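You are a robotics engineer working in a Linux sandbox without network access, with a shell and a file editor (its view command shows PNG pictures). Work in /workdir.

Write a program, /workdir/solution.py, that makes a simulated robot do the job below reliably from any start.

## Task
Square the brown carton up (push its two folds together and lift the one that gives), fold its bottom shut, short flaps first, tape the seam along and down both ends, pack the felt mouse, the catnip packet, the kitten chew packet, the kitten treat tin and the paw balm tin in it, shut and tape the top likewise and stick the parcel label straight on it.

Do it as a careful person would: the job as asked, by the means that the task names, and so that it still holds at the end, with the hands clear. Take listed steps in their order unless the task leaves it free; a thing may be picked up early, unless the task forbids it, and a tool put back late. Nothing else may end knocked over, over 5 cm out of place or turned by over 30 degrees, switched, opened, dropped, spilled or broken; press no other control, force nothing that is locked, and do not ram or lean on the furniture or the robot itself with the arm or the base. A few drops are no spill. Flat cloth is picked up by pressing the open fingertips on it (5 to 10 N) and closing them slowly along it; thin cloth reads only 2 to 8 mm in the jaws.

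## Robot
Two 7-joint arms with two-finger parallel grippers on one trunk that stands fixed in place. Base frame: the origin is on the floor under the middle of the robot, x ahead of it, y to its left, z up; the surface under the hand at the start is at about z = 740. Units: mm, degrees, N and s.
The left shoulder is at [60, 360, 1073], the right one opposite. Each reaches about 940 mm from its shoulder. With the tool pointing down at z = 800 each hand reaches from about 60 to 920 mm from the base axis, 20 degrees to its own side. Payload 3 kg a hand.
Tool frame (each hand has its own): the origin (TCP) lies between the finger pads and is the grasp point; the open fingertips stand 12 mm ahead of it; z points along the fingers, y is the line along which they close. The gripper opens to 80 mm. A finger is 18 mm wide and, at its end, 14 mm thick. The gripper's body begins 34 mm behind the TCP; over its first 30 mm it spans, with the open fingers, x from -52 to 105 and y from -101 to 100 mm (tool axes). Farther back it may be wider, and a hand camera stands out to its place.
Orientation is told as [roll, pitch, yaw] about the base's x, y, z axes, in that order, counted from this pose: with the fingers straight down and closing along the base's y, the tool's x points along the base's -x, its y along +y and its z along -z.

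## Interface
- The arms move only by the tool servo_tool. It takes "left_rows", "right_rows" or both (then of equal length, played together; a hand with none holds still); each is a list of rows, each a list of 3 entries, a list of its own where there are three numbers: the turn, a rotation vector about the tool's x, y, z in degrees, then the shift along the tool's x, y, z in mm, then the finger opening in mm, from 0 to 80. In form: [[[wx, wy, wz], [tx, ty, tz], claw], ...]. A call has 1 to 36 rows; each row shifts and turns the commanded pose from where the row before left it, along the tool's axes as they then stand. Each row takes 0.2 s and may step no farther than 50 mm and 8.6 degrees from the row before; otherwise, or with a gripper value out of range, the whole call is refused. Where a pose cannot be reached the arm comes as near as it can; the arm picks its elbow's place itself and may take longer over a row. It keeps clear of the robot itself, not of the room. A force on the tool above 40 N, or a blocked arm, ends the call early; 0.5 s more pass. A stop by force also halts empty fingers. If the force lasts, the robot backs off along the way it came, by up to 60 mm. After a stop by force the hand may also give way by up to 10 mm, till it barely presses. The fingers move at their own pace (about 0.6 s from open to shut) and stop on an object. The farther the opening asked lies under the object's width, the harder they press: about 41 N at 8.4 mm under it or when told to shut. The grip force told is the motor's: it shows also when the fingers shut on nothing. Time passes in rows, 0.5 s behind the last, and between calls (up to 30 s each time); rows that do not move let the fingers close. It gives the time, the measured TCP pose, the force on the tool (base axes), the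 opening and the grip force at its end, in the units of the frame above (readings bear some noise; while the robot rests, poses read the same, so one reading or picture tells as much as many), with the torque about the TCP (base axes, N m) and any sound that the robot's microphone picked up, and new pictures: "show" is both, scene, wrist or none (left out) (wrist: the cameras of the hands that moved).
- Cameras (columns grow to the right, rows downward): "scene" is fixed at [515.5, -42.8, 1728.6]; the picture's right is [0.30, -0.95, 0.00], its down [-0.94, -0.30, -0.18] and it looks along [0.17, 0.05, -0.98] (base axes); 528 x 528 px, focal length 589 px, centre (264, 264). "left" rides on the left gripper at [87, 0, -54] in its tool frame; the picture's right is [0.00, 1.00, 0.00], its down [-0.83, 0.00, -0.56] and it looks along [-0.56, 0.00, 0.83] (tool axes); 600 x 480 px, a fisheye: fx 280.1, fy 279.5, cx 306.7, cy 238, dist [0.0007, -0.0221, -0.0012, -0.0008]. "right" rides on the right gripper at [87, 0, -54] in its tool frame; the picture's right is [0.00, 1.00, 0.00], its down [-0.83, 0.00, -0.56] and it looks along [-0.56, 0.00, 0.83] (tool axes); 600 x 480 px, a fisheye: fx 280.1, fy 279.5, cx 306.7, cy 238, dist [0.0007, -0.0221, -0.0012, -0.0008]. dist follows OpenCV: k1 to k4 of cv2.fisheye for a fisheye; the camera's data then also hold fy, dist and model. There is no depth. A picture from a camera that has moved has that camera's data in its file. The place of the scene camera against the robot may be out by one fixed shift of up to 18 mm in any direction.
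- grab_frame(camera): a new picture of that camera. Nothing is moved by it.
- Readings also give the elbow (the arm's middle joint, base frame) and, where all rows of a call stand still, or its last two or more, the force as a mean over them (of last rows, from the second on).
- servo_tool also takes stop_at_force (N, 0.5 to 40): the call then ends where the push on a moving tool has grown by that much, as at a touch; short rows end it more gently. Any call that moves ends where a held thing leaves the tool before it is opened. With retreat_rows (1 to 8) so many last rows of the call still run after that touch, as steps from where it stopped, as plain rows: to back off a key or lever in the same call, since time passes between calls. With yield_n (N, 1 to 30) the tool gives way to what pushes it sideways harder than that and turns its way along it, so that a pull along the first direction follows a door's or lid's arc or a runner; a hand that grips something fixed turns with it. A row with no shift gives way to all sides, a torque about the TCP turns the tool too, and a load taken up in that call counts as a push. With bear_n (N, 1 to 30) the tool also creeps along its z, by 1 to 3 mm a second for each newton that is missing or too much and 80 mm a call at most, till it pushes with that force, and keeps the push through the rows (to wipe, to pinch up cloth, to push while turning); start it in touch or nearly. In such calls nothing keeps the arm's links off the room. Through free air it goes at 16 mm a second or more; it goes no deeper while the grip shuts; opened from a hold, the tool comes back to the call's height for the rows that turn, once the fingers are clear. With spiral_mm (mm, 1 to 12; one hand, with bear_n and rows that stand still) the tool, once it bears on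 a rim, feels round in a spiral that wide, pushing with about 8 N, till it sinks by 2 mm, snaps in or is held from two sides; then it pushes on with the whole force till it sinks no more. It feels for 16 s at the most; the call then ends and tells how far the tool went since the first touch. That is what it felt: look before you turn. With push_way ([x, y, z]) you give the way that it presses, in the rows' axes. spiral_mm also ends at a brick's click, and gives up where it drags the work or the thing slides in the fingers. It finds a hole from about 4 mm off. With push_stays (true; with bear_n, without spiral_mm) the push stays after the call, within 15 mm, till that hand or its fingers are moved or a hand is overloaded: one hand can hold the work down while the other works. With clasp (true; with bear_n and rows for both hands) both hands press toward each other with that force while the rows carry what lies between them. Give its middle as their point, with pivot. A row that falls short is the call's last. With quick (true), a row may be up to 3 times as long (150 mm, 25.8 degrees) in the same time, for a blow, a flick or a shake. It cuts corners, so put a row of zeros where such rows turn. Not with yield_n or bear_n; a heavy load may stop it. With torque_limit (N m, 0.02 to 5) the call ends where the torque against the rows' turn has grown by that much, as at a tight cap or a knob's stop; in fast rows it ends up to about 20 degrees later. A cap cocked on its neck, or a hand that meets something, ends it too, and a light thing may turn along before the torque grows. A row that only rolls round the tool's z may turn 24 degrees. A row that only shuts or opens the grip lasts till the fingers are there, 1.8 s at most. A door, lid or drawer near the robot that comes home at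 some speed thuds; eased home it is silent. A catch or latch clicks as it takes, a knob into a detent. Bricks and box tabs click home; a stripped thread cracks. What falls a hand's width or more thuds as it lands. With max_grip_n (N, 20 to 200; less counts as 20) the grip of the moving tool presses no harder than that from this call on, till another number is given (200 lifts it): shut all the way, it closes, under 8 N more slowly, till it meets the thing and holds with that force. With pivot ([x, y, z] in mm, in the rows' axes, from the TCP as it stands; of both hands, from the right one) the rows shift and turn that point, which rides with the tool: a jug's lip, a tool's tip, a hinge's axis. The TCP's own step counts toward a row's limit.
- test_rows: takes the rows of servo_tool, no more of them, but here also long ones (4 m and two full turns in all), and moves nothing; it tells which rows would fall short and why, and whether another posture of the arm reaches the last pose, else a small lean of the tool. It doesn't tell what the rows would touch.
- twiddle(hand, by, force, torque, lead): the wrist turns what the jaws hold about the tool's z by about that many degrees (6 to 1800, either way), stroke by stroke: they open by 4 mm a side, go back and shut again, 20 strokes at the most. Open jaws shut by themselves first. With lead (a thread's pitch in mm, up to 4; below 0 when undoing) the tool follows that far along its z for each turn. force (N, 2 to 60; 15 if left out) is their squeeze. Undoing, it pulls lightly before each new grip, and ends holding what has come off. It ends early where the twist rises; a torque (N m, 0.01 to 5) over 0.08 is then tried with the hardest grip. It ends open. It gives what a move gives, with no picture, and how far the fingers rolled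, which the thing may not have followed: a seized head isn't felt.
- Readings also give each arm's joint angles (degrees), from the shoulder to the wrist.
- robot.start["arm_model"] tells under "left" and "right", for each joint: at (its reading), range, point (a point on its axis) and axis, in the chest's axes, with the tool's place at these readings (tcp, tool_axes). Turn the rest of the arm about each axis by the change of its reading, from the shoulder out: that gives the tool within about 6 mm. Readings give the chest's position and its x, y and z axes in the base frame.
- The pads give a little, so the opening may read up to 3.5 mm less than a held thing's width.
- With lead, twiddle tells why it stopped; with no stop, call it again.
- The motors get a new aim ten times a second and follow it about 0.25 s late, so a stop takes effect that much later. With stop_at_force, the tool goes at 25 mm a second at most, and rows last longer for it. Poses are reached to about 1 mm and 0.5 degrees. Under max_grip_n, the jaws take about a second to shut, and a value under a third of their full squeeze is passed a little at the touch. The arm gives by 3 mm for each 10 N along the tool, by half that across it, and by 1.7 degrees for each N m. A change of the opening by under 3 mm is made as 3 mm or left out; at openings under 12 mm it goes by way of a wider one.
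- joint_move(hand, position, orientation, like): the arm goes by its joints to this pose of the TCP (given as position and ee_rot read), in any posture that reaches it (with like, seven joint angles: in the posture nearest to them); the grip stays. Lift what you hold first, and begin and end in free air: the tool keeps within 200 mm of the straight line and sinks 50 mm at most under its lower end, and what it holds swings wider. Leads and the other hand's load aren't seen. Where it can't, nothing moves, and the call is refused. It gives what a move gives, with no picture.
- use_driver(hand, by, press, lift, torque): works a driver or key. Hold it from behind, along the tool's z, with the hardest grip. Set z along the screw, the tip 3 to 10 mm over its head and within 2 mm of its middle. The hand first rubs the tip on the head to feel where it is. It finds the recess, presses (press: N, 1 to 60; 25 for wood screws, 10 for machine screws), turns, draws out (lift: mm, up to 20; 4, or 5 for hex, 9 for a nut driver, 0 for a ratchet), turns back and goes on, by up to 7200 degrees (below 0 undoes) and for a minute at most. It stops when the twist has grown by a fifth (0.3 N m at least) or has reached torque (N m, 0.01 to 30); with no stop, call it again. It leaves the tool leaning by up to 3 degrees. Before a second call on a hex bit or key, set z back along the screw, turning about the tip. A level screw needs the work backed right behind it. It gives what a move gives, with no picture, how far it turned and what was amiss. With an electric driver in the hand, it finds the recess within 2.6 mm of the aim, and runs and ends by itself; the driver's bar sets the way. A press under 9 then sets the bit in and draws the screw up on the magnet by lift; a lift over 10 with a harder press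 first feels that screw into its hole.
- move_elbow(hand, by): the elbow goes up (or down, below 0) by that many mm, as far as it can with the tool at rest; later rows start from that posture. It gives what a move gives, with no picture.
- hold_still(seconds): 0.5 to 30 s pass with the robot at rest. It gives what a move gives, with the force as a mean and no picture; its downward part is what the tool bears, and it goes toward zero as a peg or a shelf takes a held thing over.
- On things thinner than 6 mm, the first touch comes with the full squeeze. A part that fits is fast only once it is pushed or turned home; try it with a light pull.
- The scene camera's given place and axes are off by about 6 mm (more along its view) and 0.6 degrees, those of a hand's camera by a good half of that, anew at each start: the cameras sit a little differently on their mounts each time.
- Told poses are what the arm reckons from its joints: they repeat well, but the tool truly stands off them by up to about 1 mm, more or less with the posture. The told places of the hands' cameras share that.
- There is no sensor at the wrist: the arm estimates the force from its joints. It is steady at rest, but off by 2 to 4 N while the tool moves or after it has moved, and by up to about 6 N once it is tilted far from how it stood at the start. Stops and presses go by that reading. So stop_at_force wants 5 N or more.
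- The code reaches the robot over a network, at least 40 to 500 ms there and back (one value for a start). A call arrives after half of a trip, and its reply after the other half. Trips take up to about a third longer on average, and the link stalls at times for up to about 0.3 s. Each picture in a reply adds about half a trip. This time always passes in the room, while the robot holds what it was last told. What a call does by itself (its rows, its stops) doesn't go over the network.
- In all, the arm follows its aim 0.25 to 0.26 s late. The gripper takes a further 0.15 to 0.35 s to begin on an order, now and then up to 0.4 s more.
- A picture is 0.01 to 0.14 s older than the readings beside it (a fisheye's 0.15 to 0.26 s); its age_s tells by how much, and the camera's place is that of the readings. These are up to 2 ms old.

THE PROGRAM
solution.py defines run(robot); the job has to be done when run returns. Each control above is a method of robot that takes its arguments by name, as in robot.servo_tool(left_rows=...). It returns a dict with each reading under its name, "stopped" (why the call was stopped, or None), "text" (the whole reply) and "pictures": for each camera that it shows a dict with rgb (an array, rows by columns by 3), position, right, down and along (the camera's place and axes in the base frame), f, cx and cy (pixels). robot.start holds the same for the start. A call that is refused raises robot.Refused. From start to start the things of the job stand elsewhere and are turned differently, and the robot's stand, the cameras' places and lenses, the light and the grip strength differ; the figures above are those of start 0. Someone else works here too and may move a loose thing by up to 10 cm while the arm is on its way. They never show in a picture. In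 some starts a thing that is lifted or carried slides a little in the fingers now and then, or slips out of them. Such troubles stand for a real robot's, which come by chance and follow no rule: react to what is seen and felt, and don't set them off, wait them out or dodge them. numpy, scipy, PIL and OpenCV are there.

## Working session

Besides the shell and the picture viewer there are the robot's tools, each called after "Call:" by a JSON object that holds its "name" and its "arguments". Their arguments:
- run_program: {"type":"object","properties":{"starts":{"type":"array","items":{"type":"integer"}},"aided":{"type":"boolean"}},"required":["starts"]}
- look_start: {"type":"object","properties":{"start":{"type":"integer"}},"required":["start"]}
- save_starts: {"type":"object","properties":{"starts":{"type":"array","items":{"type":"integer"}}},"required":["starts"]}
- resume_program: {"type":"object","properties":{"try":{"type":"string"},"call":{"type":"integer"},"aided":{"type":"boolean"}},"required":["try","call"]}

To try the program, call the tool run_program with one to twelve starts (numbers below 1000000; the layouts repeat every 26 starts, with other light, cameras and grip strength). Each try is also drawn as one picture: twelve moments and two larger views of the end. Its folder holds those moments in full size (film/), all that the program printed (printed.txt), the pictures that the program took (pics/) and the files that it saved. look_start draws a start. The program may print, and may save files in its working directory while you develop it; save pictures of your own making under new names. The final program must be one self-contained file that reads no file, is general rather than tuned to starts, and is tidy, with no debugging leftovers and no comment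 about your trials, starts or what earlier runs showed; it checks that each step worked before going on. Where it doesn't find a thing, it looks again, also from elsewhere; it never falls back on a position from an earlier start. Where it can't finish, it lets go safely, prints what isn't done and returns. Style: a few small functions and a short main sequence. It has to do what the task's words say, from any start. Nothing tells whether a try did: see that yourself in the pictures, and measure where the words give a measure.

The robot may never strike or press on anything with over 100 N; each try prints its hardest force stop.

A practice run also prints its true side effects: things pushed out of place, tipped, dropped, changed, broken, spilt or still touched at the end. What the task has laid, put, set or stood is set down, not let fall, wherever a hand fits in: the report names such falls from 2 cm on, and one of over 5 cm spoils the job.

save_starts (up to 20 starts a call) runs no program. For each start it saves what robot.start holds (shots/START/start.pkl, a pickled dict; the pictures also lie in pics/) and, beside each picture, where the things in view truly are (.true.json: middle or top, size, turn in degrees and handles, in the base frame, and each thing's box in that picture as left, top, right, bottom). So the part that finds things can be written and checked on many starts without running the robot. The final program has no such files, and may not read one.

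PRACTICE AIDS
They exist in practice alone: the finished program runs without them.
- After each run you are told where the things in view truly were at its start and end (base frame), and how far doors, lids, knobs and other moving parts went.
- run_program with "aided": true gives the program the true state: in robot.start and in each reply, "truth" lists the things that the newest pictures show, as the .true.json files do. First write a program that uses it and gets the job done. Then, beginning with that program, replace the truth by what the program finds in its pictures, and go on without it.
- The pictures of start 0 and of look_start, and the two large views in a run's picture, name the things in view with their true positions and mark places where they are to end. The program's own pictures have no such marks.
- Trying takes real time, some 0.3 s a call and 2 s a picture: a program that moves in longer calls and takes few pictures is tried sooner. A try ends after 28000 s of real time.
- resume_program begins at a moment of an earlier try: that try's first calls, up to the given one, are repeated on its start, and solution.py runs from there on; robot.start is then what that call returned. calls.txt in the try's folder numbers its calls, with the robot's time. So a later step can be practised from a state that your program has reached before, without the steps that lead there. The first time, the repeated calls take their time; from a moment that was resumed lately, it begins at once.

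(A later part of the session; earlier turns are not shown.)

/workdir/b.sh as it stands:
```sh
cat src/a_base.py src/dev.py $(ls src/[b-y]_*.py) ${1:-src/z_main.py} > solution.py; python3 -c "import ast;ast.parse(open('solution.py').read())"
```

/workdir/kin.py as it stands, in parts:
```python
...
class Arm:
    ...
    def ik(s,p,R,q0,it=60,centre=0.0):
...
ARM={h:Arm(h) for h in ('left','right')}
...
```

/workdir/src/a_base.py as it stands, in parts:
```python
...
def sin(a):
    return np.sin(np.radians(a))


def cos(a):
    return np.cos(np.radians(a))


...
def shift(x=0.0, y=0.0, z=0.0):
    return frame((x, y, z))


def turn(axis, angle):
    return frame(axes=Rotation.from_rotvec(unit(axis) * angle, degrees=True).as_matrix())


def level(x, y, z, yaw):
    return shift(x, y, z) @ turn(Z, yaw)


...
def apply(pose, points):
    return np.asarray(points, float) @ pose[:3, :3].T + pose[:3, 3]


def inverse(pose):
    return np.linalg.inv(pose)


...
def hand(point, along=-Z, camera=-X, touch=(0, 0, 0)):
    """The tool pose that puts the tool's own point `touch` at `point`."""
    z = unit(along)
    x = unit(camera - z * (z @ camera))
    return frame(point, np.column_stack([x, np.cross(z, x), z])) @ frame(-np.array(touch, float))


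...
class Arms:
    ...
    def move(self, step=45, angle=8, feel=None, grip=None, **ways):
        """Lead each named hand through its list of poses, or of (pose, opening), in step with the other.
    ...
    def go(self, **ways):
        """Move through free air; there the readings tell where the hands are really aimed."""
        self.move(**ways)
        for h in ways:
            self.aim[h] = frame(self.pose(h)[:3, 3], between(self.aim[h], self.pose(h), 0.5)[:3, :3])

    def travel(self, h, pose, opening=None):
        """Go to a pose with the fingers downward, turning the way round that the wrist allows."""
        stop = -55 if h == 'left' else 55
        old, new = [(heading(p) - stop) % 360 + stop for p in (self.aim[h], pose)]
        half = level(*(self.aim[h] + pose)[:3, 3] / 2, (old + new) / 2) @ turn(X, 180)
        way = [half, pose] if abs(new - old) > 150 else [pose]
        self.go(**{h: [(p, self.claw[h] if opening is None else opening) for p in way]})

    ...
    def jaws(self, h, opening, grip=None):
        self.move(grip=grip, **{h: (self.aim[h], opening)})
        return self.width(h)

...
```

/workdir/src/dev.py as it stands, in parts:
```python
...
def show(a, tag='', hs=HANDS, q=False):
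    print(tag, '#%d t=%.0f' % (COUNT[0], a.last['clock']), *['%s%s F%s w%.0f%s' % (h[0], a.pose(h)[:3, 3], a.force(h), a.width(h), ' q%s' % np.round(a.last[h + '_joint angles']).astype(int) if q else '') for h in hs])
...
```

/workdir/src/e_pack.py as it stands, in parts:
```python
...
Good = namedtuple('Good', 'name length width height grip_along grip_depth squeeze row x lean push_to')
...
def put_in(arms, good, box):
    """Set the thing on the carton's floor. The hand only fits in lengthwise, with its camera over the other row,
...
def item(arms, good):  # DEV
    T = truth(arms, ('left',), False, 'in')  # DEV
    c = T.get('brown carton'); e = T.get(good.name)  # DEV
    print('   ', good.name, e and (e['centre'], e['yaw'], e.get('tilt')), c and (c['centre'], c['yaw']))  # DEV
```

```bash
cd /workdir && cat src/c_carton.py
```

```text
# The carton. A standing carton's frame lies in the middle of its upper opening, level with the long flaps' creases.
CARD, FLAP, HALF_L, HALF_W, DEEP = 3.6, 86.5, 111.8, 86.8, 91.0
RIM_BOTTOM_UP, RIM_UPRIGHT = 916.5, 832.5
PLACE = level(578, -115, 0, -18)
POSTURE = {'left down': (50, 20, -30, 115, 15, 50, 0), 'right down': (-20, 20, 15, 115, -5, 45, -10),
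           'left ahead': (78, 38, -23, 113, -111, 64, 68), 'right across': (-3, 22, 17, 114, 80, 75, 54),
           'left clasp': (10, 40, 5, 110, 85, 85, -143), 'right clasp': (0, 25, 0, 145, 100, 75, -165),
           'left upright': (70, 30, -12, 125, -115, 75, -12)}


def square_up(arms, crease, goal):
    """Push the two folds together, lift the one that gives and bend the creases past square, as they spring back.

    `crease` is the frame of the crease that lies on the table, y toward the left fold; it is slid to `goal`."""
    def fingers(left, right, part, squeeze, lean_left, lean_right):
        base, poses = between(crease, goal, part) @ shift(z=CARD), []
        for side, length, rise, lean in ((1, 220, left, lean_left), (-1, 170, right, lean_right)):
            fold = length * (side * Y * cos(rise) + Z * sin(rise)) - side * squeeze * Y
            touch = (-9 - CARD * sin(max(left, right)), 0, 9.6)
            poses.append(base @ hand(fold, -Z * cos(lean) - side * Y * sin(lean), side * Y, touch))
        return poses

    def follow(keys):
        states = [np.array(keys[0][0], float)]
        for key, rows in keys[1:]:
            states += list(np.linspace(states[-1], key, rows + 1)[1:])
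        left, right = zip(*[fingers(*state) for state in states[1:]])
        arms.move(left=list(left), right=list(right))

    left, right = fingers(0, 0, 0, -10, 0, 0)
    arms.move(left=[(shift(z=z) @ left, 50) for z in (150, 13)], right=[(shift(z=z) @ right, 50) for z in (150, 13)])
    arms.move(3, left=left, right=right)
    follow([((0, 0, 0, -10, 0, 0), 0), ((0, 0, 0, 12, 0, 0), 10), ((0, 0, 0, 12, 0, 0), 2), ((0, 4, 0, 13, 0, 0), 12),
            ((0, 10, 0, 11, 0, 0), 8), ((0, 20, 0, 7, 0, 0), 8)])
    show(arms, 'open'); truth(arms, ('left', 'right'), tag='open')  # DEV
    follow([((0, 20, 0, 7, 0, 0), 0), ((2, 35, 0.4, 4, 0, 0), 8), ((2, 50, 1, 2, 5, 0), 10), ((25, 60, 1, 1, 15, 5), 10),
            ((58, 62, 1, 1, 18, 15), 12), ((66, 72, 1, 1, 28, 24), 8), ((66, 72, 1, 1, 28, 24), 3)])
    show(arms, 'top'); truth(arms)  # DEV
    follow([((66, 72, 1, 1, 28, 24), 0), ((58, 62, 1, 0, 18, 15), 8), ((32, 74, 1, 0, 30, 15), 8), ((7, 88, 1, 0, 38, 15), 8)])
    arms.nudge(2, left=12 * Y, right=2 * Z - 3 * Y)
    arms.nudge(left=20 * Y + 120 * Z)
    arms.nudge(4, right=5 * Z - 40 * Y)
    arms.nudge(right=120 * Z - 100 * Y)


def set_on_end(arms, rim, camera, skew):
    """Lower the carton, which hangs by its left long flap, to its place; splay that flap while the right hand holds it down."""
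    crease = PLACE @ turn(Z, skew / 3) @ shift(HALF_W * sin(skew), HALF_W, rim)
    steady = crease @ hand((15, -172, FLAP), -Z, -Y, TIP)
    arms.move(angle=7, left=crease @ hand((0, 0, 100), -Z, camera), right=(crease @ hand((15, -380, 190), -Z, -Y), 0))
    arms.move(10, left=crease @ hand((0, 0, 72), -Z, camera))
    lever = arms.touch('left', -25 * Z)[2, 3] - rim
    arms.move(right=[shift(z=z) @ steady for z in (70, 10)])
    arms.touch('right', -20 * Z)
    arms.nudge(2, right=-2 * Z)
    show(arms, 'down %.1f' % lever); truth(arms)  # DEV
    bends = list(np.linspace(0, 65, 13)) + [65] + list(np.linspace(65, 35, 5))
    arms.move(left=[crease @ turn(X, -bend) @ hand((0, 0, lever), -Z, camera) for bend in bends])
    show(arms, 'splayed'); truth(arms)  # DEV
    arms.jaws('left', 30)
    arms.move(left=arms.aim['left'] @ shift(z=-70))
    arms.move(right=[shift(z=50) @ steady, crease @ hand((15, -420, 190), -Z, -Y)])


def stand_bottom_up(arms, tip):
    """Take the lying carton by its upper flap, whose edge has the frame `tip`, and stand it on its top flaps."""
    grip = tip @ hand((25, 0, 0), X, Y)
    arms.jump('left', shift(-50, 60, 110) @ grip, POSTURE['left ahead'])
    arms.move(left=[(shift(-70, 0, 20) @ grip, 70), shift(-60) @ grip])
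    arms.move(15, left=grip)
    if not 1 < arms.jaws('left', 0, grip=40) < 7:
        raise Trouble('the flap is not in the fingers')
    show(arms, 'pinch', q=True)  # DEV
    way = []
    for part in np.linspace(0, 1, 16)[1:]:
        height = TABLE + 241 * sin(90 * part) + (grip[2, 3] - TABLE) * cos(90 * part) + min(150 * part, 25)
        place = grip[:2, 3] + part * ((650, -40) - grip[:2, 3])
        way.append(shift(*place, height) @ turn(Y, 90 * part) @ frame(axes=grip[:3, :3]))
    arms.move(left=way)
    show(arms, 'up', q=True); truth(arms)  # DEV
    set_on_end(arms, RIM_BOTTOM_UP, -X, 10)


def lay_on_end_wall(arms, box):
    """Clasp the bottom-up carton between the hands and lay it on its far wall, with its opening toward the robot."""
    start = box @ shift(-62, 0, -18.5)

    def clasp(part, gap=0.0, rise=0.0):
        angle = 90 * part
        height = TABLE + 175.6 * sin(angle) + 158 * cos(angle) + min(150 * part, 12, 150 - 150 * part) + rise
        middle = level(*(start[:2, 3] + part * ((715, -120) - start[:2, 3])), height, heading(start) * (1 - part)) @ turn(Y, angle)
        return {h: middle @ hand(side * (HALF_W + CARD / 2 + gap) * Y, -side * Y, -Z, TIP) for h, side in zip(HANDS, (1, -1))}

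    for h, opening in zip(HANDS, (0, 50)):
        arms.jump(h, clasp(0, 60, 170)[h], POSTURE[h + ' clasp'])
        arms.move(**{h: (clasp(0, 40, 60)[h], opening)})
    arms.move(**clasp(0, 12))
    arms.move(3, **clasp(0, -5))
    show(arms, 'clasp', q=True)  # DEV
    poses = [clasp(0, -5, 4)] + [clasp(part, -5, 4) for part in np.linspace(0, 1, 21)[1:]]
    arms.move(15, **{h: [pose[h] for pose in poses] for h in HANDS})
    show(arms, 'turned', q=True); truth(arms)  # DEV
    arms.move(2, **clasp(1, -5, -2))
    show(arms, 'down', q=True); truth(arms)  # DEV
    arms.move(3, **clasp(1, 10, -2))
    arms.move(**{h: [clasp(1, 50, 20)[h], clasp(1, 70, 200)[h]] for h in HANDS})


def stand_upright(arms, tip):
    """Take the lying carton by its left flap, whose edge has the frame `tip`, and stand it on its bottom."""
    grip = tip @ hand((25, 0, 0), X, Z)
    arms.jump('left', shift(-90, 40, 170) @ grip, POSTURE['left upright'])
    arms.move(left=[(shift(-80, 0, 60) @ grip, 70), shift(-60) @ grip])
    arms.move(15, left=grip)
    if not 1 < arms.jaws('left', 0, grip=200) < 7:
        raise Trouble('the flap is not in the fingers')
    show(arms, 'pinch', q=True)  # DEV
    way = []
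    for part in np.linspace(0, 1, 16)[1:]:
        height = TABLE + 155 * sin(90 * part) + (grip[2, 3] - TABLE) * cos(90 * part) + min(100 * part, 25)
        place = grip[:2, 3] + part * ((650, -35) - grip[:2, 3])
        way.append(shift(*place, height) @ turn(Y, 90 * part) @ frame(axes=grip[:3, :3]))
    arms.move(left=way[:7]); show(arms, 'half', q=True); truth(arms)  # DEV
    arms.move(left=way[7:])
    show(arms, 'up', q=True); truth(arms)  # DEV
    set_on_end(arms, RIM_UPRIGHT, X, 2)


def flap_edge(crease, inward, angle, reach=FLAP):
    """A point on the outer face of a flap that is folded in by `angle`."""
    return crease + reach * (Z * cos(angle) + inward * sin(angle)) + CARD / 2 * (Z * sin(angle) - inward * cos(angle))


def press_and_roll(last):
    """Pairs of flap angle and depth of pressing: the pads bear on the flap's edge and take it over by friction."""
    angles = [a for a in (3, 6, 10, 15, 21, 28, 35, 45, 55, 65, 75, 85, 95, 104, 112) if a <= last]
    return [(0, depth) for depth in (-20, -8, -2, 1, 3, 5)] + [(a, np.interp(a, (0, 14, 30, 50), (5, 4.5, 2, 0.5))) for a in angles]


def fold_short_flap(arms, h, box):
    """The left hand takes the near flap, the right hand the far one."""
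    end, camera = (-1, Y) if h == 'left' else (1, Y * cos(32) - X * sin(32))

    def fingers(angle, depth):
        point = flap_edge(end * HALF_L * X - 4 * Z, -end * X, angle, FLAP - depth) + 3 * end * X
        return box @ hand(point + Z * 15 * np.tan(np.radians(max(0, angle - 90))), -Z, camera, TIP)

    arms.move(**{h: (fingers(0, -35), 0)})
    arms.move(**{h: [fingers(*key) for key in press_and_roll(112)] + [fingers(112, 0.5)] * 2
                 + [fingers(angle, 0) for angle in (95, 78, 62)] + [shift(z=z) @ fingers(55, 0) for z in (5, 40, 75)]})


def shut_flaps(arms, rim):
    """Fold the short flaps in, then the long ones; the left hand ends holding the seam down."""
    def on_edge(angle, depth):
        dip = max(0, angle - 35)
        point = flap_edge(45 * X - HALF_W * Y, Y, angle, FLAP - depth)
        return box @ hand(point, Y * cos(dip) - Z * sin(dip), Z, (-9, 0, 0))

    def on_face(angle):
        return box @ hand(flap_edge(90 * X - HALF_W * Y, Y, angle, 55), Y * sin(35) - Z * cos(35), Z, BACK_EDGE)

    def astride(angle):
        crease = HALF_W * Y - 82 * X
        point = flap_edge(crease, -Y, angle, 62) if angle > 0 else crease + 62 * Z + (CARD / 2 - FLAP * sin(angle)) * Y
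        return box @ hand(point - 25 * Y, -Z, -X, TIP)

    box = PLACE @ shift(z=rim)
    arms.move(left=(box @ hand((-30, 10, 160), -Z, Y), 0))
    fold_short_flap(arms, 'left', true_box(arms, rim))
    arms.move(left=box @ hand((-60, 300, 180), -Z, Y))
    arms.move(right=(box @ hand((30, 0, 160), -Z, Y * cos(32) - X * sin(32)), 0))
    fold_short_flap(arms, 'right', true_box(arms, rim, ('right',)))
    show(arms, 'short', q=True)  # DEV
    arms.move(right=box @ hand((45, -200, 200)))
    arms.jump('right', box @ hand((45, -230, 160), Y, Z), POSTURE['right across'])
    arms.move(left=(box @ hand((0, 14, 150), -Z, Y), 80))
    box = true_box(arms, rim)
    hold = box @ hand((0, 14, -4.2), -Z, Y, TIP)
    arms.move(left=(shift(z=80) @ hold, 80), right=(on_edge(0, -40), 0))
    arms.move(left=[(shift(z=z) @ hold, np.interp(z, (0, 12, 40), (62, 64, 80))) for z in np.linspace(72, 0, 10)])
    box = true_box(arms, rim, ('right',), 'held')
    arms.move(right=[on_edge(*key) for key in press_and_roll(35)])
    arms.move(left=[hold @ shift(out, 0, -up) for up, out in ((10, 0), (25, 3), (45, 8), (70, 15), (100, 25), (130, 40))])
    arms.move(left=box @ hand((-75, 100, 170)), right=[on_edge(48, 0.5)])
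    arms.move(right=[on_edge(angle, 0.5) for angle in (56, 64, 72, 80, 80, 80)])
    truth(arms, ('left',), tag='N80')  # DEV
    arms.move(right=[on_edge(angle, -1) for angle in (72, 64, 56, 48, 40)] + [on_edge(30, -12), on_edge(15, -20)])
    box = true_box(arms, rim, ('left',), 'N')
    arms.move(right=[box @ shift(0, -25, 25) @ inverse(box) @ on_face(35)] + [on_face(a) for a in (25, 35, 45, 55, 65, 75, 83, 88, 91, 94)])
    box = true_box(arms, rim, ('left',), 'N90')
    arms.move(left=(shift(z=45) @ astride(-45), 50))
    arms.move(15, left=[astride(angle) for angle in np.linspace(-45, 90, 19)])
    arms.nudge(2, left=-4 * Z)
    show(arms, 'shut')  # DEV
    arms.move(right=[box @ shift(0, -out, up) @ inverse(box) @ on_face(94) for out, up in ((20, 40), (150, 140))])
    return true_box(arms, rim, ('right',), 'shut')
```

```bash
cd /workdir && cat src/d_tape.py && cat src/e_pack.py && cat t_main.py && cat src/z_main.py
```

```text
# The tape gun. Its frame lies in its roller: x toward the nose, y toward the roll.
GUN_GRIP = hand((-186, 33.5, -9), X * sin(12) - Z * cos(12), -X)


def take_gun(arms, gun):
    grip = gun @ GUN_GRIP
    arms.move(right=(shift(z=70) @ grip, 55))
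    arms.move(15, right=grip)
    if not 18 < arms.jaws('right', 0, grip=200) < 26:
        raise Trouble('the tape gun is not in the fingers')
    arms.nudge(10, right=60 * Z)
    arms.nudge(right=230 * Z)


def put_gun_back(arms, gun):
    grip = gun @ GUN_GRIP
    arms.move(right=[shift(z=z) @ grip for z in (280, 25)])
    arms.move(6, right=shift(z=-1) @ grip)
    arms.jaws('right', 55)
    arms.nudge(right=150 * Z)


def tape_seam(arms, box):
    """Start on the far wall, roll along the seam and down the near wall, and tear the tape off."""
    end = HALF_L + CARD / 2

    def roller(x, z, pitch):
        return box @ shift(x, 0, CARD / 2 + z) @ turn(Y, 90 - pitch) @ turn(X, 90) @ GUN_GRIP

    def to(*keys, step=5):
        arms.move(step, right=[roller(*key) for key in keys])
        p = apply(inverse(box), (arms.pose('right') @ inverse(GUN_GRIP))[:3, 3]) - 1.8 * Z  # DEV
        print('  roller', keys[-1], p, 'F', arms.force('right'), arms.last['right_moment'], 'w', arms.width('right'), arms.heard, np.round(arms.last['right_joint angles']).astype(int)); heard = arms.heard; arms.heard = ''; return heard  # DEV

    to((150, 90, 0), (150, 10, -46), (138, -42, -46), step=40)
    for press in range(0, 22, 3):
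        if 'rip' in to((end + 12 - press, -42, -46), step=3):
            break
    else:
        raise Trouble('the tape does not take on the far wall')
    to((end + 12 - press, -12, -46))
    to((end + 12 - press / 2, 0, -46), (end + 7, 10, -46), (end, 14, -40), (end - 3, 14, -5), (end - 8, 10.5, 0))
    to((32, 10.5, 0), step=8)
    truth(arms, ('right', 'left'), tag='half')  # DEV
    aside = box @ hand((55, 66, CARD / 2), -Z * cos(25) - Y * sin(25), Y, BACK_EDGE)
    arms.nudge(10, left=30 * Z)
    arms.move(left=[box @ hand((-60, 110, 70)), box @ shift(-30, 40, 50) @ inverse(box) @ aside, shift(z=25) @ aside])
    arms.move(6, left=shift(z=8) @ aside)
    arms.touch('left', -20 * Z)
    arms.nudge(2, left=-3 * Z)
    show(arms, 'aside', q=True)  # DEV
    to((-end + 5, 10.5, 5), step=8)
    to((-end - 4, 11, 30), (-end - 14, 8, 52), (-end - 19, -2, 52), (-end - 18, -14, 52))
    to((-end - 4, -16, 52), step=3)
    to((-end - 4, -30, 52))
    to((-end - 4, -45, 52))
    to((-end - 40, -45, 52), (-end - 55, 90, 25), step=25)
    arms.nudge(20, left=50 * Z)
    arms.move(right=roller(-60, 90, 0) @ shift(z=-180))


# The goods. A thing's frame lies in the middle of its top, x along its length.
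Good = namedtuple('Good', 'name length width height grip_along grip_depth squeeze row x lean push_to')
GOODS = (Good('catnip packet', 84, 44, 32, 3, 3, 4, -1, 0, 26, -58), Good('felt mouse', 62, 28, 25, 0, 6, 8, -1, 0, 24, -32),
         Good('kitten chew packet', 74, 50, 34, 0, 3, 4, 1, 4, 0, 52), Good('paw balm tin', 42, 42, 28, 4, 3, 6, 1, -3, 0, 0),
         Good('kitten treat tin', 50, 50, 42, 4, 3, 6, -1, 4, 0, 0))
BOARD, FLOOR, ROW = 750.0, -84.5, 22.5


def grid(*sides):
    return np.stack(np.meshgrid(*sides), -1).reshape(-1, len(sides))


def clearance(pose, opening, blocks):
    """How near the hand comes to any of the blocks, each a frame and half sizes."""
    out = opening / 2 + 14
    points = np.vstack([grid((-9, 9), (-out, -out + 14, out - 14, out), (12, -10)), grid((-9, 9), (-out - 10, out + 10), (-20,)),
                        grid((-31, 0, 31), np.linspace(-102, 102, 13), (-34, -60, -90)), grid((-60, 74, 105), (-15, 15), (-41, -75)),
                        grid((-50, 0, 50), (-50, 0, 50), (-113, -160, -210))])
    gaps = [np.abs(apply(inverse(middle) @ pose, points)) - half for middle, half in blocks]
    return min((np.linalg.norm(np.maximum(gap, 0), axis=1) + np.minimum(gap.max(1), 0)).min() for gap in gaps)


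def carton_blocks(box):
    return [(box, (114, 89, 93)), (box @ shift(0, 110, 55), (112, 24, 24))]


def choose_grip(good, top, blocks):
    """The grip that keeps the hand clear and is least askew."""
    def pose(yaw, askew, roll, pitch):
        return top @ turn(Z, yaw) @ shift(good.grip_along, 0, -good.grip_depth) @ turn(Z, askew) @ turn(X, roll) @ turn(Y, pitch) @ hand((0, 0, 0), -Z, X)

    def cost(angles):
        grip = pose(*angles)
        twist = abs((heading(grip) + 50) % 360 - 180)
        grazing = clearance(grip, good.width + 16, [(shift(z=BOARD - 500), (2000, 2000, 500))]) < 0
        return (10 * max(0, 7 - clearance(grip, good.width + 16, blocks)) + np.linalg.norm(angles[1:]) + 200 * grazing
                + twist / 20 + 5 * max(0, twist - 150))

    if good.length == good.width:
        choices = grid(range(0, 360, 15), (0,), (-14, -7, 0, 7, 14), (-12, 0))
    else:
        choices = grid((0, 180), range(-30, 31, 10), (-14, -7, 0, 7, 14), (-20, -10, 0, 10))
    print('   choice', min(choices, key=cost))  # DEV
    return pose(*min(choices, key=cost))


def pick(arms, good, grip):
    arms.travel('left', shift(z=130) @ grip, good.width + 16)
    arms.go(left=shift(z=30) @ grip)
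    if arms.move(12, feel=10, left=grip):
        raise Trouble('the hand met something on its way to the ' + good.name)
    arms.jaws('left', good.width - good.squeeze, grip=20)
    print(arms.width('left'), arms.last['left_grip_force'])  # DEV
    if False:
        raise Trouble('the %s is not in the fingers' % good.name)
    show(arms, 'picked', ('left',), q=True)  # DEV
    arms.nudge(10, left=40 * Z)
    arms.nudge(left=(985 - arms.aim['left'][2, 3]) * Z)


def put_in(arms, good, box):
    """Set the thing on the carton's floor. The hand only fits in lengthwise, with its camera over the other row,
    so the long things are set down askew and pushed to the near end."""
    def inside(height, lean=0.0, x=0.0):
        aside = np.interp(height, (12, 27, 36), (0, 6, 15))
        return box @ shift(x, good.row * ROW + aside, height + 67 * cos(lean)) @ turn(Y, lean) @ hand((0, 0, -67), -Z, -good.row * Y)

    rest = FLOOR + max(24, (good.height - good.grip_depth) * cos(good.lean) + good.width / 2 * sin(good.lean))
    way = [inside(height) for height in (60, 36, 27, 12, 0)]
    arms.travel('left', inside(150))
    show(arms, 'over', ('left',), q=True)  # DEV
    arms.go(left=inside(130))
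    if arms.move(12, feel=8, left=way + [inside(-20, good.lean), inside(rest + 10, good.lean, good.x)]):
        print('   early touch')  # DEV
    else:
        arms.move(2, feel=5, left=inside(rest, good.lean, good.x))
    show(arms, 'rest %.1f' % (rest + box[2, 3]), ('left',), q=True)  # DEV
    arms.jaws('left', good.width + 8)
    arms.move(20, left=inside(-20, good.lean))
    item(arms, good)  # DEV
    if good.push_to:
        lean, start, end = (0, 4, -4) if good.push_to < 0 else (26, 0, 4)
        opening = 2 * (abs(good.push_to) - 18)
        arms.move(left=[(inside(-20, lean, start), 0)] * 2)
        if arms.move(8, feel=8, left=inside(FLOOR + 28, lean, start)): print('   sweep touch')
        arms.move(left=[(inside(FLOOR + 28, lean * (1 - part), start + (end - start) * part), part * opening) for part in np.linspace(0.1, 1, 10)])
        show(arms, 'swept', ('left',))  # DEV
        arms.move(left=(inside(FLOOR + 28), opening - 20))
    arms.move(20, left=[inside(-20)] + way[::-1])
    arms.move(left=inside(150))


def item(arms, good):  # DEV
    T = truth(arms, ('left',), False, 'in')  # DEV
    c = T.get('brown carton'); e = T.get(good.name)  # DEV
    print('   ', good.name, e and (e['centre'], e['yaw'], e.get('tilt')), c and (c['centre'], c['yaw']))  # DEV


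def true_goods(arms):
    T = truth(arms, ('left',), False, 'goods')
    tops = {g.name: level(*T[g.name]['centre'][:2], 750 + g.height, T[g.name]['yaw']) for g in GOODS if g.name in T and T[g.name]['centre'][1] > 50}
    if 'felt mouse' in tops: tops['felt mouse'] = tops['felt mouse'] @ shift(10)
    return tops
def run(robot):
    arms = Arms(robot)
    arms.move(right=hand((640, -480, 1080)))
    box = level(594, -124, RIM_UPRIGHT, -15)
    for good in GOODS:
        arms.travel('left', hand((780, 250, 980)))
        tops = true_goods(arms)
        blocks = [(tops[g.name] @ shift(z=-g.height / 2), (g.length / 2, g.width / 2, g.height / 2)) for g in GOODS if g.name in tops and g is not good]
        blocks += [(shift(609, 297, 787), (62, 60, 38))] + carton_blocks(box)
        grip = choose_grip(good, tops[good.name], blocks)
        print(good.name, grip[:3, 3], 'heading %.0f lean %.0f clear %.1f' % (heading(grip), np.degrees(np.arccos(-grip[2, 2])), clearance(grip, good.width + 16, blocks)))
        pick(arms, good, grip)
        put_in(arms, good, box)
        box = true_box(arms, RIM_UPRIGHT)
    arms.travel('left', box @ hand((0, 10, 150), -Z, Y))
    T = truth(arms, ('left', 'scene'), False)
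    for g in GOODS:
        if g.name in T: print(g.name, apply(inverse(box), T[g.name]['centre']), T[g.name]['yaw'], T[g.name].get('tilt'))
def true_gun(arms):
    g = truth(arms, ('right',), False, 'gun')['blue tape gun']
    return level(*g['centre'], g['yaw']) @ shift(141.5, -50.5)


def run(robot):
    arms = Arms(robot)
    arms.move(left=hand((680, 150, 1000), -Z, Y), right=hand((680, -330, 1000), -Z, -Y))
    c = truth(arms, ('left', 'right', 'scene'), tag='flat')['brown carton']
    crease = level(*c['centre'][:2], TABLE, c['yaw'] + 90) @ shift(0, -110)
    square_up(arms, crease, level(660, -215, TABLE, 0))
    arms.move(left=hand((620, 0, 1050)), right=hand((660, -380, 1050)))
    T = truth(arms, ('left', 'right', 'scene'), tag='tube')
    tip = level(*T['brown carton back bottom flap']['centre'], T['brown carton']['yaw'] + 90) @ shift(-43.3)
    stand_bottom_up(arms, tip)
    box = shut_flaps(arms, RIM_BOTTOM_UP)
    arms.move(right=(hand((680, -420, 1000)), 55))
    gun = true_gun(arms)
    take_gun(arms, gun)
    tape_seam(arms, box)
    put_gun_back(arms, gun)
    arms.move(left=box @ hand((190, 0, 70), -Z - 0.3 * X, X))
    truth(arms, ('left', 'scene'), tag='taped')
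```

```bash
cd /workdir && ls runs/056_start104 runs/056_start104/pics runs/056_start104/film && tail -40 runs/056_start104/printed.txt
```

```text
runs/056_start104:
calls.txt
film
film.png
pics
printed.txt
solution.py
v001_goods.pkl
v002_in.pkl
v003_box.pkl
v004_goods.pkl
v005_in.pkl
v006_box.pkl
v007_goods.pkl
v008_in.pkl

runs/056_start104/film:
00_346s.png
01_364s.png
02_364s.png
03_384s.png
04_406s.png
05_406s.png
06_431s.png
07_431s.png
08_454s.png
09_482s.png
10_482s.png
11_495s.png

runs/056_start104/pics:
190_left.json
190_left.png
205_left.json
205_left.png
212_left.json
212_left.png
215_left.json
215_left.png
229_left.json
229_left.png
236_left.json
236_left.png
239_left.json
239_left.png
253_left.json
253_left.png
picked #7 t=366 l[835.4 316.3 779.7] F[-1.  -1.1  0.3] w43 q[ -2  66   9  57 -10  57 -81]
over #10 t=373 l[ 591.9 -131.4  981.6] F[ 0.1 -0.1 -1. ] w43 q[ 27  38  22  79 -15  66 -54]
rest 783.7 #13 t=384 l[ 559.3 -137.3  784.3] F[-1.  -1.9 -0.9] w43 q[ 32  72  21  47  -8  87 -60]
    catnip packet ([548.0, -137.0, 763.0], -106.0, 0) ([575.0, -208.0, 787.0], 165.0)
swept #19 t=396 l[ 584.4 -143.8  775.8] F[-0.1 -1.4 -0.6] w80
  TRUE box #23 BBF:90 BTF:-30 BW:92 C[575, -208, 787] y165 t90 FBF:90 FTF:0 LTF:0 LW:88 RTF:0 RW:88
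    box [ 594.  -123.5  787. ] -15.0
   choice [180 -20   0 -20]
felt mouse [671. 173. 769.] heading 160 lean 20 clear 6.8
22.0 8.4
picked #29 t=414 l[671.3 173.1 768.8] F[-2.2 -1.2  1.5] w22 q[16 51  2 84 -3 65 -1]
over #32 t=421 l[ 593.3 -131.6  982.5] F[-0.8  0.9  0.3] w22 q[ 27  38  22  78 -15  66 -54]
rest 772.0 #35 t=433 l[ 561.2 -137.7  772.7] F[-2.1 -1.3  2.1] w22 q[ 31  71  22  50 -10  83 -59]
    felt mouse ([553.0, -134.0, 759.0], -88.0, 1) ([577.0, -207.0, 787.0], 165.0)
swept #41 t=444 l[ 584.2 -143.5  775.5] F[-0.1 -1.8 -2.1] w28
  TRUE box #45 BTF:-30 BW:92 C[576, -207, 787] y165 t90 FBF:90 FTF:0 LTF:0 LW:88 RTF:0 RW:88
    box [ 595.  -122.5  787. ] -15.0
   choice [180   0  14   0]
kitten chew packet [752. 315. 781.] heading 87 lean 14 clear 10.9
51.8 19.9
picked #51 t=464 l[751.7 315.6 780.6] F[-0.6 -0.7 -0.6] w52 q[ -3  56  10  74  -9  65 -85]
over #54 t=473 l[604.7 -86.  980.8] F[-0.7 -1.3 -0.6] w52 q[ 43  32  -4  86   2  61 113]
rest 779.0 #57 t=484 l[ 605.1 -101.5  779.8] F[-3.  -0.1  3.4] w52 q[ 44  52  -5  84   6  45 112]
    kitten chew packet ([601.0, -100.0, 761.0], 77.0, 0) ([576.0, -208.0, 787.0], 165.0)
   sweep touch
   #63 NOTE stopped in row 6 (left hand): the force on the tool passed its limit at 46 N (the readings are from after the stop); the commanded pose is now the measured one
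Traceback (most recent call last):
  File "solution.py", line 582, in run
    put_in(arms, good, box)
    ~~~~~~^^^^^^^^^^^^^^^^^
  File "solution.py", line 552, in put_in
    arms.move(left=[(inside(FLOOR + 28, lean * (1 - part), start + (end - start) * part), part * opening) for part in np.linspace(0.1, 1, 10)])
    ~~~~~~~~~^^^^^^^^^^^^^^^^^^^^^^^^^^^^^^^^^^^^^^^^^^^^^^^^^^^^^^^^^^^^^^^^^^^^^^^^^^^^^^^^^^^^^^^^^^^^^^^^^^^^^^^^^^^^^^^^^^^^^^^^^^^^^^^^^^
  File "solution.py", line 135, in move
    raise Trouble(reply['stopped'] or 'a pose was out of reach')
<run_path>.Trouble: stopped in row 6 (left hand): the force on the tool passed its limit at 46 N (the readings are from after the stop); the commanded pose is now the measured one
```

```bash
cd /workdir && cat m.py vis.py kin.py k.py | head -200; cat dev/vis.py
```

```text
#!/usr/bin/env python3
# m.py cols scale files...  (file may carry :x0,y0,x1,y1 crop) -> v/a.png
import sys,cv2,numpy as np,os
out='v/a.png'
a=sys.argv[1:]
if a[0].endswith('.png'): out=a.pop(0)
cols=int(a[0]); sc=float(a[1]); ims=[]
for f in a[2:]:
    crop=None
    if ':' in f: f,c=f.split(':'); crop=list(map(int,c.split(',')))
    im=cv2.imread(f)
    if im is None: print('missing',f); continue
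    if crop: im=im[crop[1]:crop[3],crop[0]:crop[2]]
    im=cv2.resize(im,None,fx=sc,fy=sc,interpolation=cv2.INTER_AREA if sc<1 else cv2.INTER_CUBIC)
    cv2.putText(im,os.path.basename(f)[:-4],(4,14),0,0.45,(0,0,0),3);cv2.putText(im,os.path.basename(f)[:-4],(4,14),0,0.45,(0,255,255),1)
    ims.append(im)
H=max(i.shape[0] for i in ims);W=max(i.shape[1] for i in ims)
ims=[cv2.copyMakeBorder(i,0,H-i.shape[0],0,W-i.shape[1],0) for i in ims]
while len(ims)%cols: ims.append(np.zeros_like(ims[0]))
cv2.imwrite(out,np.vstack([np.hstack(ims[i:i+cols]) for i in range(0,len(ims),cols)]))
import numpy as np, cv2, json
def load(f):
    c=json.load(open(f[:-4]+'.json')); c['rgb']=cv2.imread(f)[:,:,::-1].copy(); return c
def camR(c):
    M=np.array([c['right'],c['down'],c['along']],float); u,_,vt=np.linalg.svd(M); return u@vt
def project(c,P):
    q=(np.asarray(P,float)-np.array(c['position']))@camR(c).T
    x,y,z=q[...,0],q[...,1],q[...,2]
    if c.get('model')=='fisheye':
        r=np.hypot(x,y)+1e-9; t=np.arctan2(r,z); k=c['dist']
        td=t*(1+k[0]*t**2+k[1]*t**4+k[2]*t**6+k[3]*t**8)
        s=np.where(t<1.5,td/r,1e3)
        return np.stack([c['cx']+c['f']*x*s,c['cy']+c['fy']*y*s],-1)
    z=np.maximum(z,1e-3)
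    return np.stack([c['cx']+c['f']*x/z,c['cy']+c.get('fy',c['f'])*y/z],-1)
def ray(c,uv):
    uv=np.asarray(uv,float); x=(uv[...,0]-c['cx'])/c['f']; y=(uv[...,1]-c['cy'])/c.get('fy',c['f'])
    if c.get('model')=='fisheye':
        td=np.hypot(x,y)+1e-9; t=td.copy(); k=c['dist']
        for _ in range(12): t=td/(1+k[0]*t**2+k[1]*t**4+k[2]*t**6+k[3]*t**8)
        d=np.stack([x/td*np.sin(t),y/td*np.sin(t),np.cos(t)],-1)
    else:
        d=np.stack([x,y,np.ones_like(x)],-1); d/=np.linalg.norm(d,axis=-1,keepdims=True)
    return d@camR(c)
def onz(c,uv,z):
    d=ray(c,uv); p=np.array(c['position']); return p+d*((z-p[2])/d[...,2])[...,None]
def tri(obs):
    A=np.zeros((3,3));b=np.zeros(3)
    for c,uv in obs:
        d=ray(c,uv);M=np.eye(3)-np.outer(d,d);A+=M;b+=M@np.array(c['position'])
    P=np.linalg.solve(A,b); return P,[float(np.linalg.norm(project(c,P)-uv)) for c,uv in obs]
def plane(c,o,eu,ev,w,h,res=1.0):
    """o centre; eu right; ev down"""
    u=(np.arange(int(w/res))+.5)*res-w/2; v=(np.arange(int(h/res))+.5)*res-h/2
    P=np.asarray(o,float)+u[None,:,None]*np.asarray(eu,float)+v[:,None,None]*np.asarray(ev,float)
    uv=project(c,P).astype(np.float32)
    return cv2.remap(c['rgb'],uv[...,0],uv[...,1],cv2.INTER_CUBIC)
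def grid(im,w,h,res,step=10,lab=20):
    im=im.copy()
    for a in np.arange(-int(w/2/step)*step,w/2,step):
        x=int((a+w/2)/res); cv2.line(im,(x,0),(x,8),(255,255,255),1)
        if a%lab==0: cv2.putText(im,'%d'%a,(x-10,20),0,.35,(255,255,0),1)
        for b in np.arange(-int(h/2/step)*step,h/2,step):
            y=int((b+h/2)/res); im[max(y-1,0):y+1,max(x-1,0):x+1]=(0,255,255)
    for b in np.arange(-int(h/2/step)*step,h/2,step):
        y=int((b+h/2)/res)
        if b%lab==0: cv2.putText(im,'%d'%b,(0,y+3),0,.35,(255,255,0),1)
    return im
def save(f,ims,cols=1):
    if not isinstance(ims,list): ims=[ims]
    H=max(i.shape[0] for i in ims);W=max(i.shape[1] for i in ims)
    ims=[cv2.copyMakeBorder(np.ascontiguousarray(i),0,H-i.shape[0],0,W-i.shape[1],0) for i in ims]
    while len(ims)%cols: ims.append(np.zeros_like(ims[0]))
    cv2.imwrite(f,np.vstack([np.hstack(ims[i:i+cols]) for i in range(0,len(ims),cols)])[:,:,::-1])
import numpy as np, pickle
from scipy.spatial.transform import Rotation as Rot
AM=pickle.load(open('/workdir/shots/0/start.pkl','rb'))['arm_model']
CH=np.array([0,0,1073.])
def skew(a): return np.array([[0,-a[2],a[1]],[a[2],0,-a[0]],[-a[1],a[0],0]])
class Arm:
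    def __init__(s,h):
        m=AM[h]; s.at=np.array(m['at']); s.rng=np.array(m['range']); s.pt=np.array(m['point'])+CH; s.ax=np.array(m['axis']); s.ax/=np.linalg.norm(s.ax,axis=1)[:,None]
        s.tcp=np.array(m['tcp'])+CH; u,_,vt=np.linalg.svd(np.array(m['tool_axes']).T); s.R=u@vt; s.K=[skew(a) for a in s.ax]; s.K2=[k@k for k in s.K]
    def fk(s,q):
        R=np.eye(3);t=np.zeros(3);P=[];A=[]
        for i,d in enumerate(np.radians(q-s.at)):
            P.append(R@s.pt[i]+t);A.append(R@s.ax[i])
            E=np.eye(3)+np.sin(d)*s.K[i]+(1-np.cos(d))*s.K2[i]
            t=t+R@(s.pt[i]-E@s.pt[i]);R=R@E
        return R@s.tcp+t,R@s.R,np.array(P),np.array(A)
    def ik(s,p,R,q0,it=60,centre=0.0):
        q=np.array(q0,float); mid=s.rng.mean(1); half=(s.rng[:,1]-s.rng[:,0])/2
        for k in range(it):
            a,B,P,A=s.fk(q); e=np.r_[(p-a)/300,Rot.from_matrix(R@B.T).as_rotvec()]
            if np.linalg.norm(e)<2e-4 and (centre==0 or k>it-10): break
            J=np.vstack([np.cross(A,a-P).T/300,A.T]); Ji=J.T@np.linalg.inv(J@J.T+1e-4*np.eye(6))
            dq=Ji@e
            if centre and k<it-10: dq+=(np.eye(7)-Ji@J)@(-centre*((q-mid)/half)**5)
            dq=np.degrees(dq); dq*=min(1,15/(np.abs(dq).max()+1e-9)); q=np.clip(q+dq,s.rng[:,0],s.rng[:,1])
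        a,B,P,A=s.fk(q)
        return q,np.linalg.norm(p-a)+300*Rot.from_matrix(R@B.T).magnitude()
    def margin(s,q): return min((q-s.rng[:,0]).min(),(s.rng[:,1]-q).min())
ARM={h:Arm(h) for h in ('left','right')}
if __name__=='__main__':
    print(ARM['left'].fk(np.array([11.2, 46.9, 11.5, 100.0, -14.8, 34.7, -58.5]))[:2]); print(ARM['right'].fk(np.array([3.2, 38.7, 0.7, 112.5, -1.1, 28.5, -85.3]))[:2])
from kin import *
exec(open('src/a_base.py').read()); exec(open('src/c_carton.py').read())
np.set_printoptions(precision=0, suppress=True, linewidth=200)
rng=np.random.default_rng(0)
def sols(h,P,n=24):
    A=ARM[h]; out=[]
    for i in range(n):
        q,e=A.ik(P[:3,3],P[:3,:3],rng.uniform(A.rng[:,0],A.rng[:,1]),80,0.3)
        if e<1 and not any(np.abs(q-o[1]).max()<25 for o in out): out.append((A.margin(q),q))
    out.sort(key=lambda t:-t[0]); return out
def dense(path):
    out=[]
    for a,b in zip(path,path[1:]):
        g=inverse(a)@b; n=int(max(np.linalg.norm(g[:3,3])/30,np.linalg.norm(swing(g))/7))+1
        out+=[between(a,b,(k+1)/n) for k in range(n)]
    return out
def follow(h,path,q,centre=0.1):
    A=ARM[h]; m=99; em=0
    for P in [path[0]]+dense(path):
        q,e=A.ik(P[:3,3],P[:3,:3],q,20,centre); m=min(m,A.margin(q)); em=max(em,e)
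    return q,m,em
def study(h,path,n=24,k=4):
    for m,q in sols(h,path[0],n)[:k]:
        q2,m2,e=follow(h,path,q); J=ARM[h].fk(q)[2]; print('   ',h,q,'elbow',J[3],'->',q2,'margin %.0f err %.0f'%(m2,e))
def cam_axes(c):
    u, _, vt = np.linalg.svd(np.array([c['right'], c['down'], c['along']], float)); return u @ vt
def project(c, P):
    q = (np.asarray(P, float) - V(*c['position'])) @ cam_axes(c).T
    x, y, z = q[..., 0], q[..., 1], q[..., 2]
    if c.get('model') == 'fisheye':
        r = np.hypot(x, y) + 1e-9; t = np.arctan2(r, z); k = c['dist']
        s = np.where(t < 1.4, t * (1 + k[0] * t**2 + k[1] * t**4 + k[2] * t**6 + k[3] * t**8) / r, 1e3)
    else: s = 1 / np.maximum(z, 1e-3)
    return np.stack([c['cx'] + c['f'] * x * s, c['cy'] + c.get('fy', c['f']) * y * s], -1)
def top_view(c, o, half, res=1.0):
    """rows along +x, columns along +y"""
    gx, gy = [np.arange(-h, h + 1e-6, res) for h in half]
    P = np.stack(np.broadcast_arrays(o[0] + gx[:, None], o[1] + gy[None, :], o[2]), -1)
    uv = project(c, P).astype(np.float32)
    return cv2.remap(np.ascontiguousarray(c['rgb']), uv[..., 0], uv[..., 1], cv2.INTER_LINEAR), P
def find_gun(c, near):
    out = {}
    for name, z in (('hub', 806), ('handle', 786)):
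        im, P = top_view(c, (*near, z), (260, 200)); f = im.astype(float)
        m = ((f[..., 2] > 1.25 * f[..., 0] + 6) & (f[..., 2] > f[..., 1])).astype(np.uint8)
        m = cv2.morphologyEx(cv2.morphologyEx(m, cv2.MORPH_CLOSE, np.ones((5, 5))), cv2.MORPH_OPEN, np.ones((9, 9)))
        for k in cv2.findContours(m, cv2.RETR_EXTERNAL, cv2.CHAIN_APPROX_NONE)[0]:
            (cy, cx), wh, a = cv2.minAreaRect(k); lo, hi = sorted(wh)
            if name == 'hub' and 60 < lo and hi < 90 or name == 'handle' and 14 < lo < 50 and 100 < hi < 160:
                a = a + (0 if wh[0] > wh[1] else 90); out[name] = (P[0, 0] + V(cx, cy, 0), V(sind(a), cosd(a), 0), lo, hi)
    if len(out) < 2: return None
    h, u = out['handle'][:2]; d = out['hub'][0] - h; u = u * np.sign(u @ d)
    return out['hub'][0], u, h, out
```

```bash
cd /workdir && ./m.py 2 1.3 runs/056_start104/pics/236_left.png runs/056_start104/pics/253_left.png runs/056_start104/film/10_482s.png runs/056_start104/film/11_495s.png
```

```text
(no output)
```

View /workdir/v/a.png

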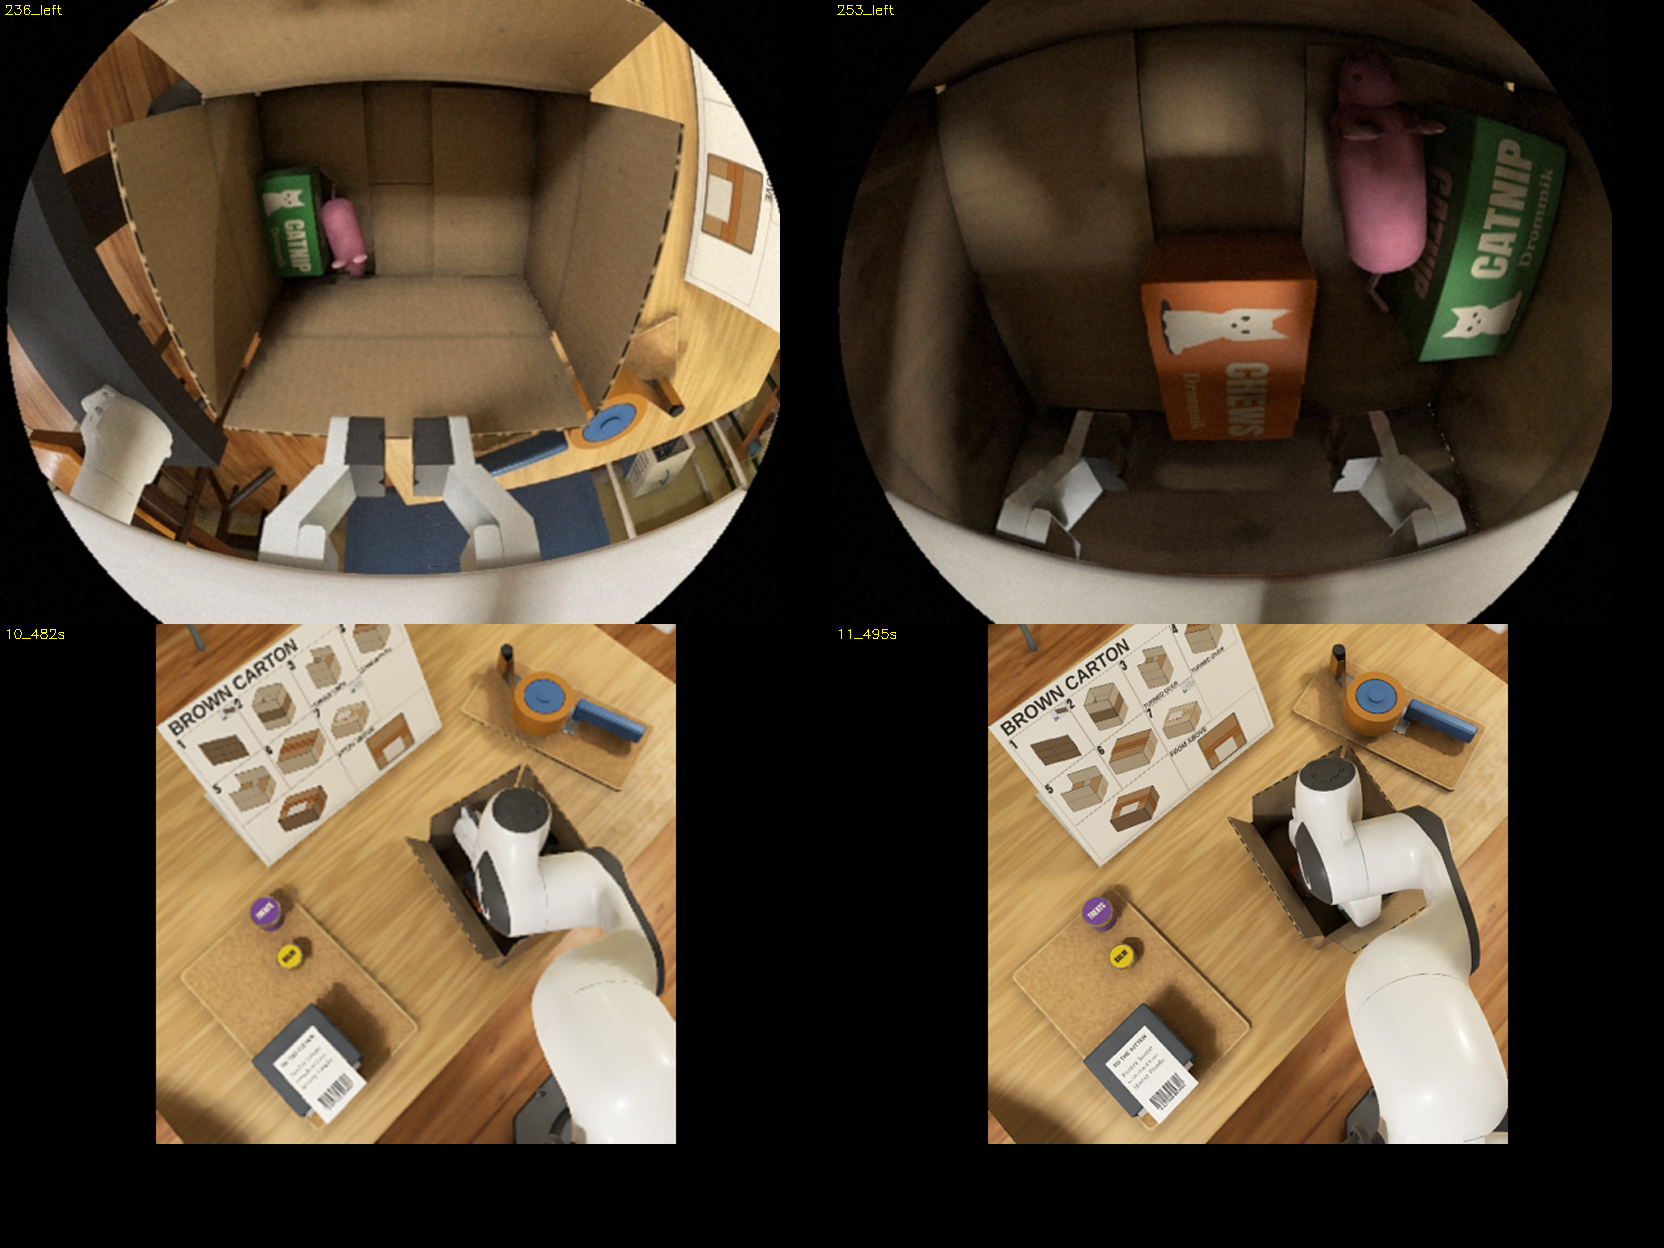

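```bash
cd /workdir && python3 - <<'E'
import re
s=open('src/e_pack.py').read()
s=s.replace(s[s.index("Good = namedtuple"):s.index("def grid")],'''Good = namedtuple('Good', 'name length width height grip_along grip_depth squeeze row lean push_to')
GOODS = (Good('catnip packet', 84, 44, 32, 2, 3, 4, -1, 26, 58), Good('paw balm tin', 42, 42, 28, 3, 3, 5, 1, 24, 52),
         Good('felt mouse', 62, 28, 25, 0, 6, 8, -1, 24, 34), Good('kitten chew packet', 74, 50, 34, 5, 3, 4, 1, 0, 0),
         Good('kitten treat tin', 50, 50, 42, 3, 3, 5, -1, 0, 0))
BOARD, FLOOR, ROW, PITCH = 750.0, -84.5, 32.5, 12


''')
s=s.replace(s[s.index("def put_in"):s.index("def item")],'''def put_in(arms, good, box):
    """Set the thing on the carton's floor. The hand only fits in lengthwise, with its camera over the other row,
    so the first things are set down askew and pushed to the near end."""
    def inside(height, lean=0.0, x=0.0):
        aside = np.interp(height, (12, 27, 36), (0, 4, 10))
        tilt = turn(Y, lean) @ shift(z=-67) @ turn(X, good.row * PITCH)
        return box @ shift(x, good.row * ROW + aside, height + 67 * cos(lean)) @ tilt @ hand((0, 0, 0), -Z, -good.row * Y)

    rest = FLOOR + max(24, (good.height - good.grip_depth) * cos(good.lean) + good.width / 2 * sin(good.lean))
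    x = 0 if good.lean else 4
    way = [inside(height) for height in (60, 36, 27, 12, 0)]
    arms.travel('left', inside(150))
    show(arms, 'over', ('left',), q=True)  # DEV
    arms.go(left=inside(130))
    if arms.move(12, feel=8, left=way + [inside(-20, good.lean), inside(rest + 12, good.lean, x)]):
        print('   early touch')  # DEV
    else:
        arms.move(2, feel=5, left=inside(rest, good.lean, x))
    show(arms, 'rest %.1f' % (rest + box[2, 3]), ('left',), q=True)  # DEV
    arms.jaws('left', good.width + 8)
    arms.move(20, left=inside(-20, good.lean))
    item(arms, good)  # DEV
    if good.push_to:
        opening = 2 * (good.push_to - 18)
        arms.move(left=[(inside(-20, 0, 4), 0)] * 2)
        if not arms.move(8, feel=8, left=inside(FLOOR + 28, 0, 4)):
            arms.move(left=[(inside(FLOOR + 28, 0, 4 - 8 * part), part * opening) for part in np.linspace(0.1, 1, 10)])
            show(arms, 'swept', ('left',), q=True)  # DEV
            arms.move(left=(inside(FLOOR + 28), opening - 20))
    arms.move(20, left=[inside(-20)] + way[::-1])
    arms.move(left=inside(150))


''')
s=s.replace("np.linalg.norm(angles[1:]) + 200","np.linalg.norm(angles[1:] - (0, 0, PITCH)) + 200")
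s=s.replace("(-14, -7, 0, 7, 14), (-12, 0))","(-14, -7, 0, 7, 14), (-12, 0, 12))").replace("(-20, -10, 0, 10))","(-20, -10, 0, 12))")
open('src/e_pack.py','w').write(s)
E
cat > /tmp/k10.py <<'E'
import sys; sys.path.insert(0,'/workdir')
exec(open('k.py').read())
box=level(594,-124,832.5,-15)
for row in (-1,1):
    P=box@shift(0,row*32.5,-50)@turn(X,row*12)@hand((0,0,0),-Z,-row*Y)
    print(row,'cam',apply(inverse(box)@P,(87,0,-54)),'top',apply(inverse(box)@P,(0,0,-100)))
    q0=[32,62,21,55,-8,70,-60] if row<0 else [44,52,-5,84,6,45,112]
    print(ARM['left'].ik(P[:3,3],P[:3,:3],q0))
top=level(0,0,0,0); g=top@turn(Y,12)@hand((0,0,0),-Z,X); print(apply(g,(87,0,-54)),apply(g,(0,0,-100)))
E
python3 /tmp/k10.py; sh b.sh t_main.py
```

```text
-1 cam [  0.  64. -15.] top [ -0. -12.  48.]
(array([ 26.,  56.,  21.,  83.,  -9.,  39., -60.]), np.float64(0.0006670117049830645))
1 cam [  0. -64. -15.] top [ 0. 12. 48.]
(array([ 52.,  54., -12.,  80.,  -1.,  52., 119.]), np.float64(0.05937419921056773))
[96.  0. 35.] [21.  0. 98.]
```

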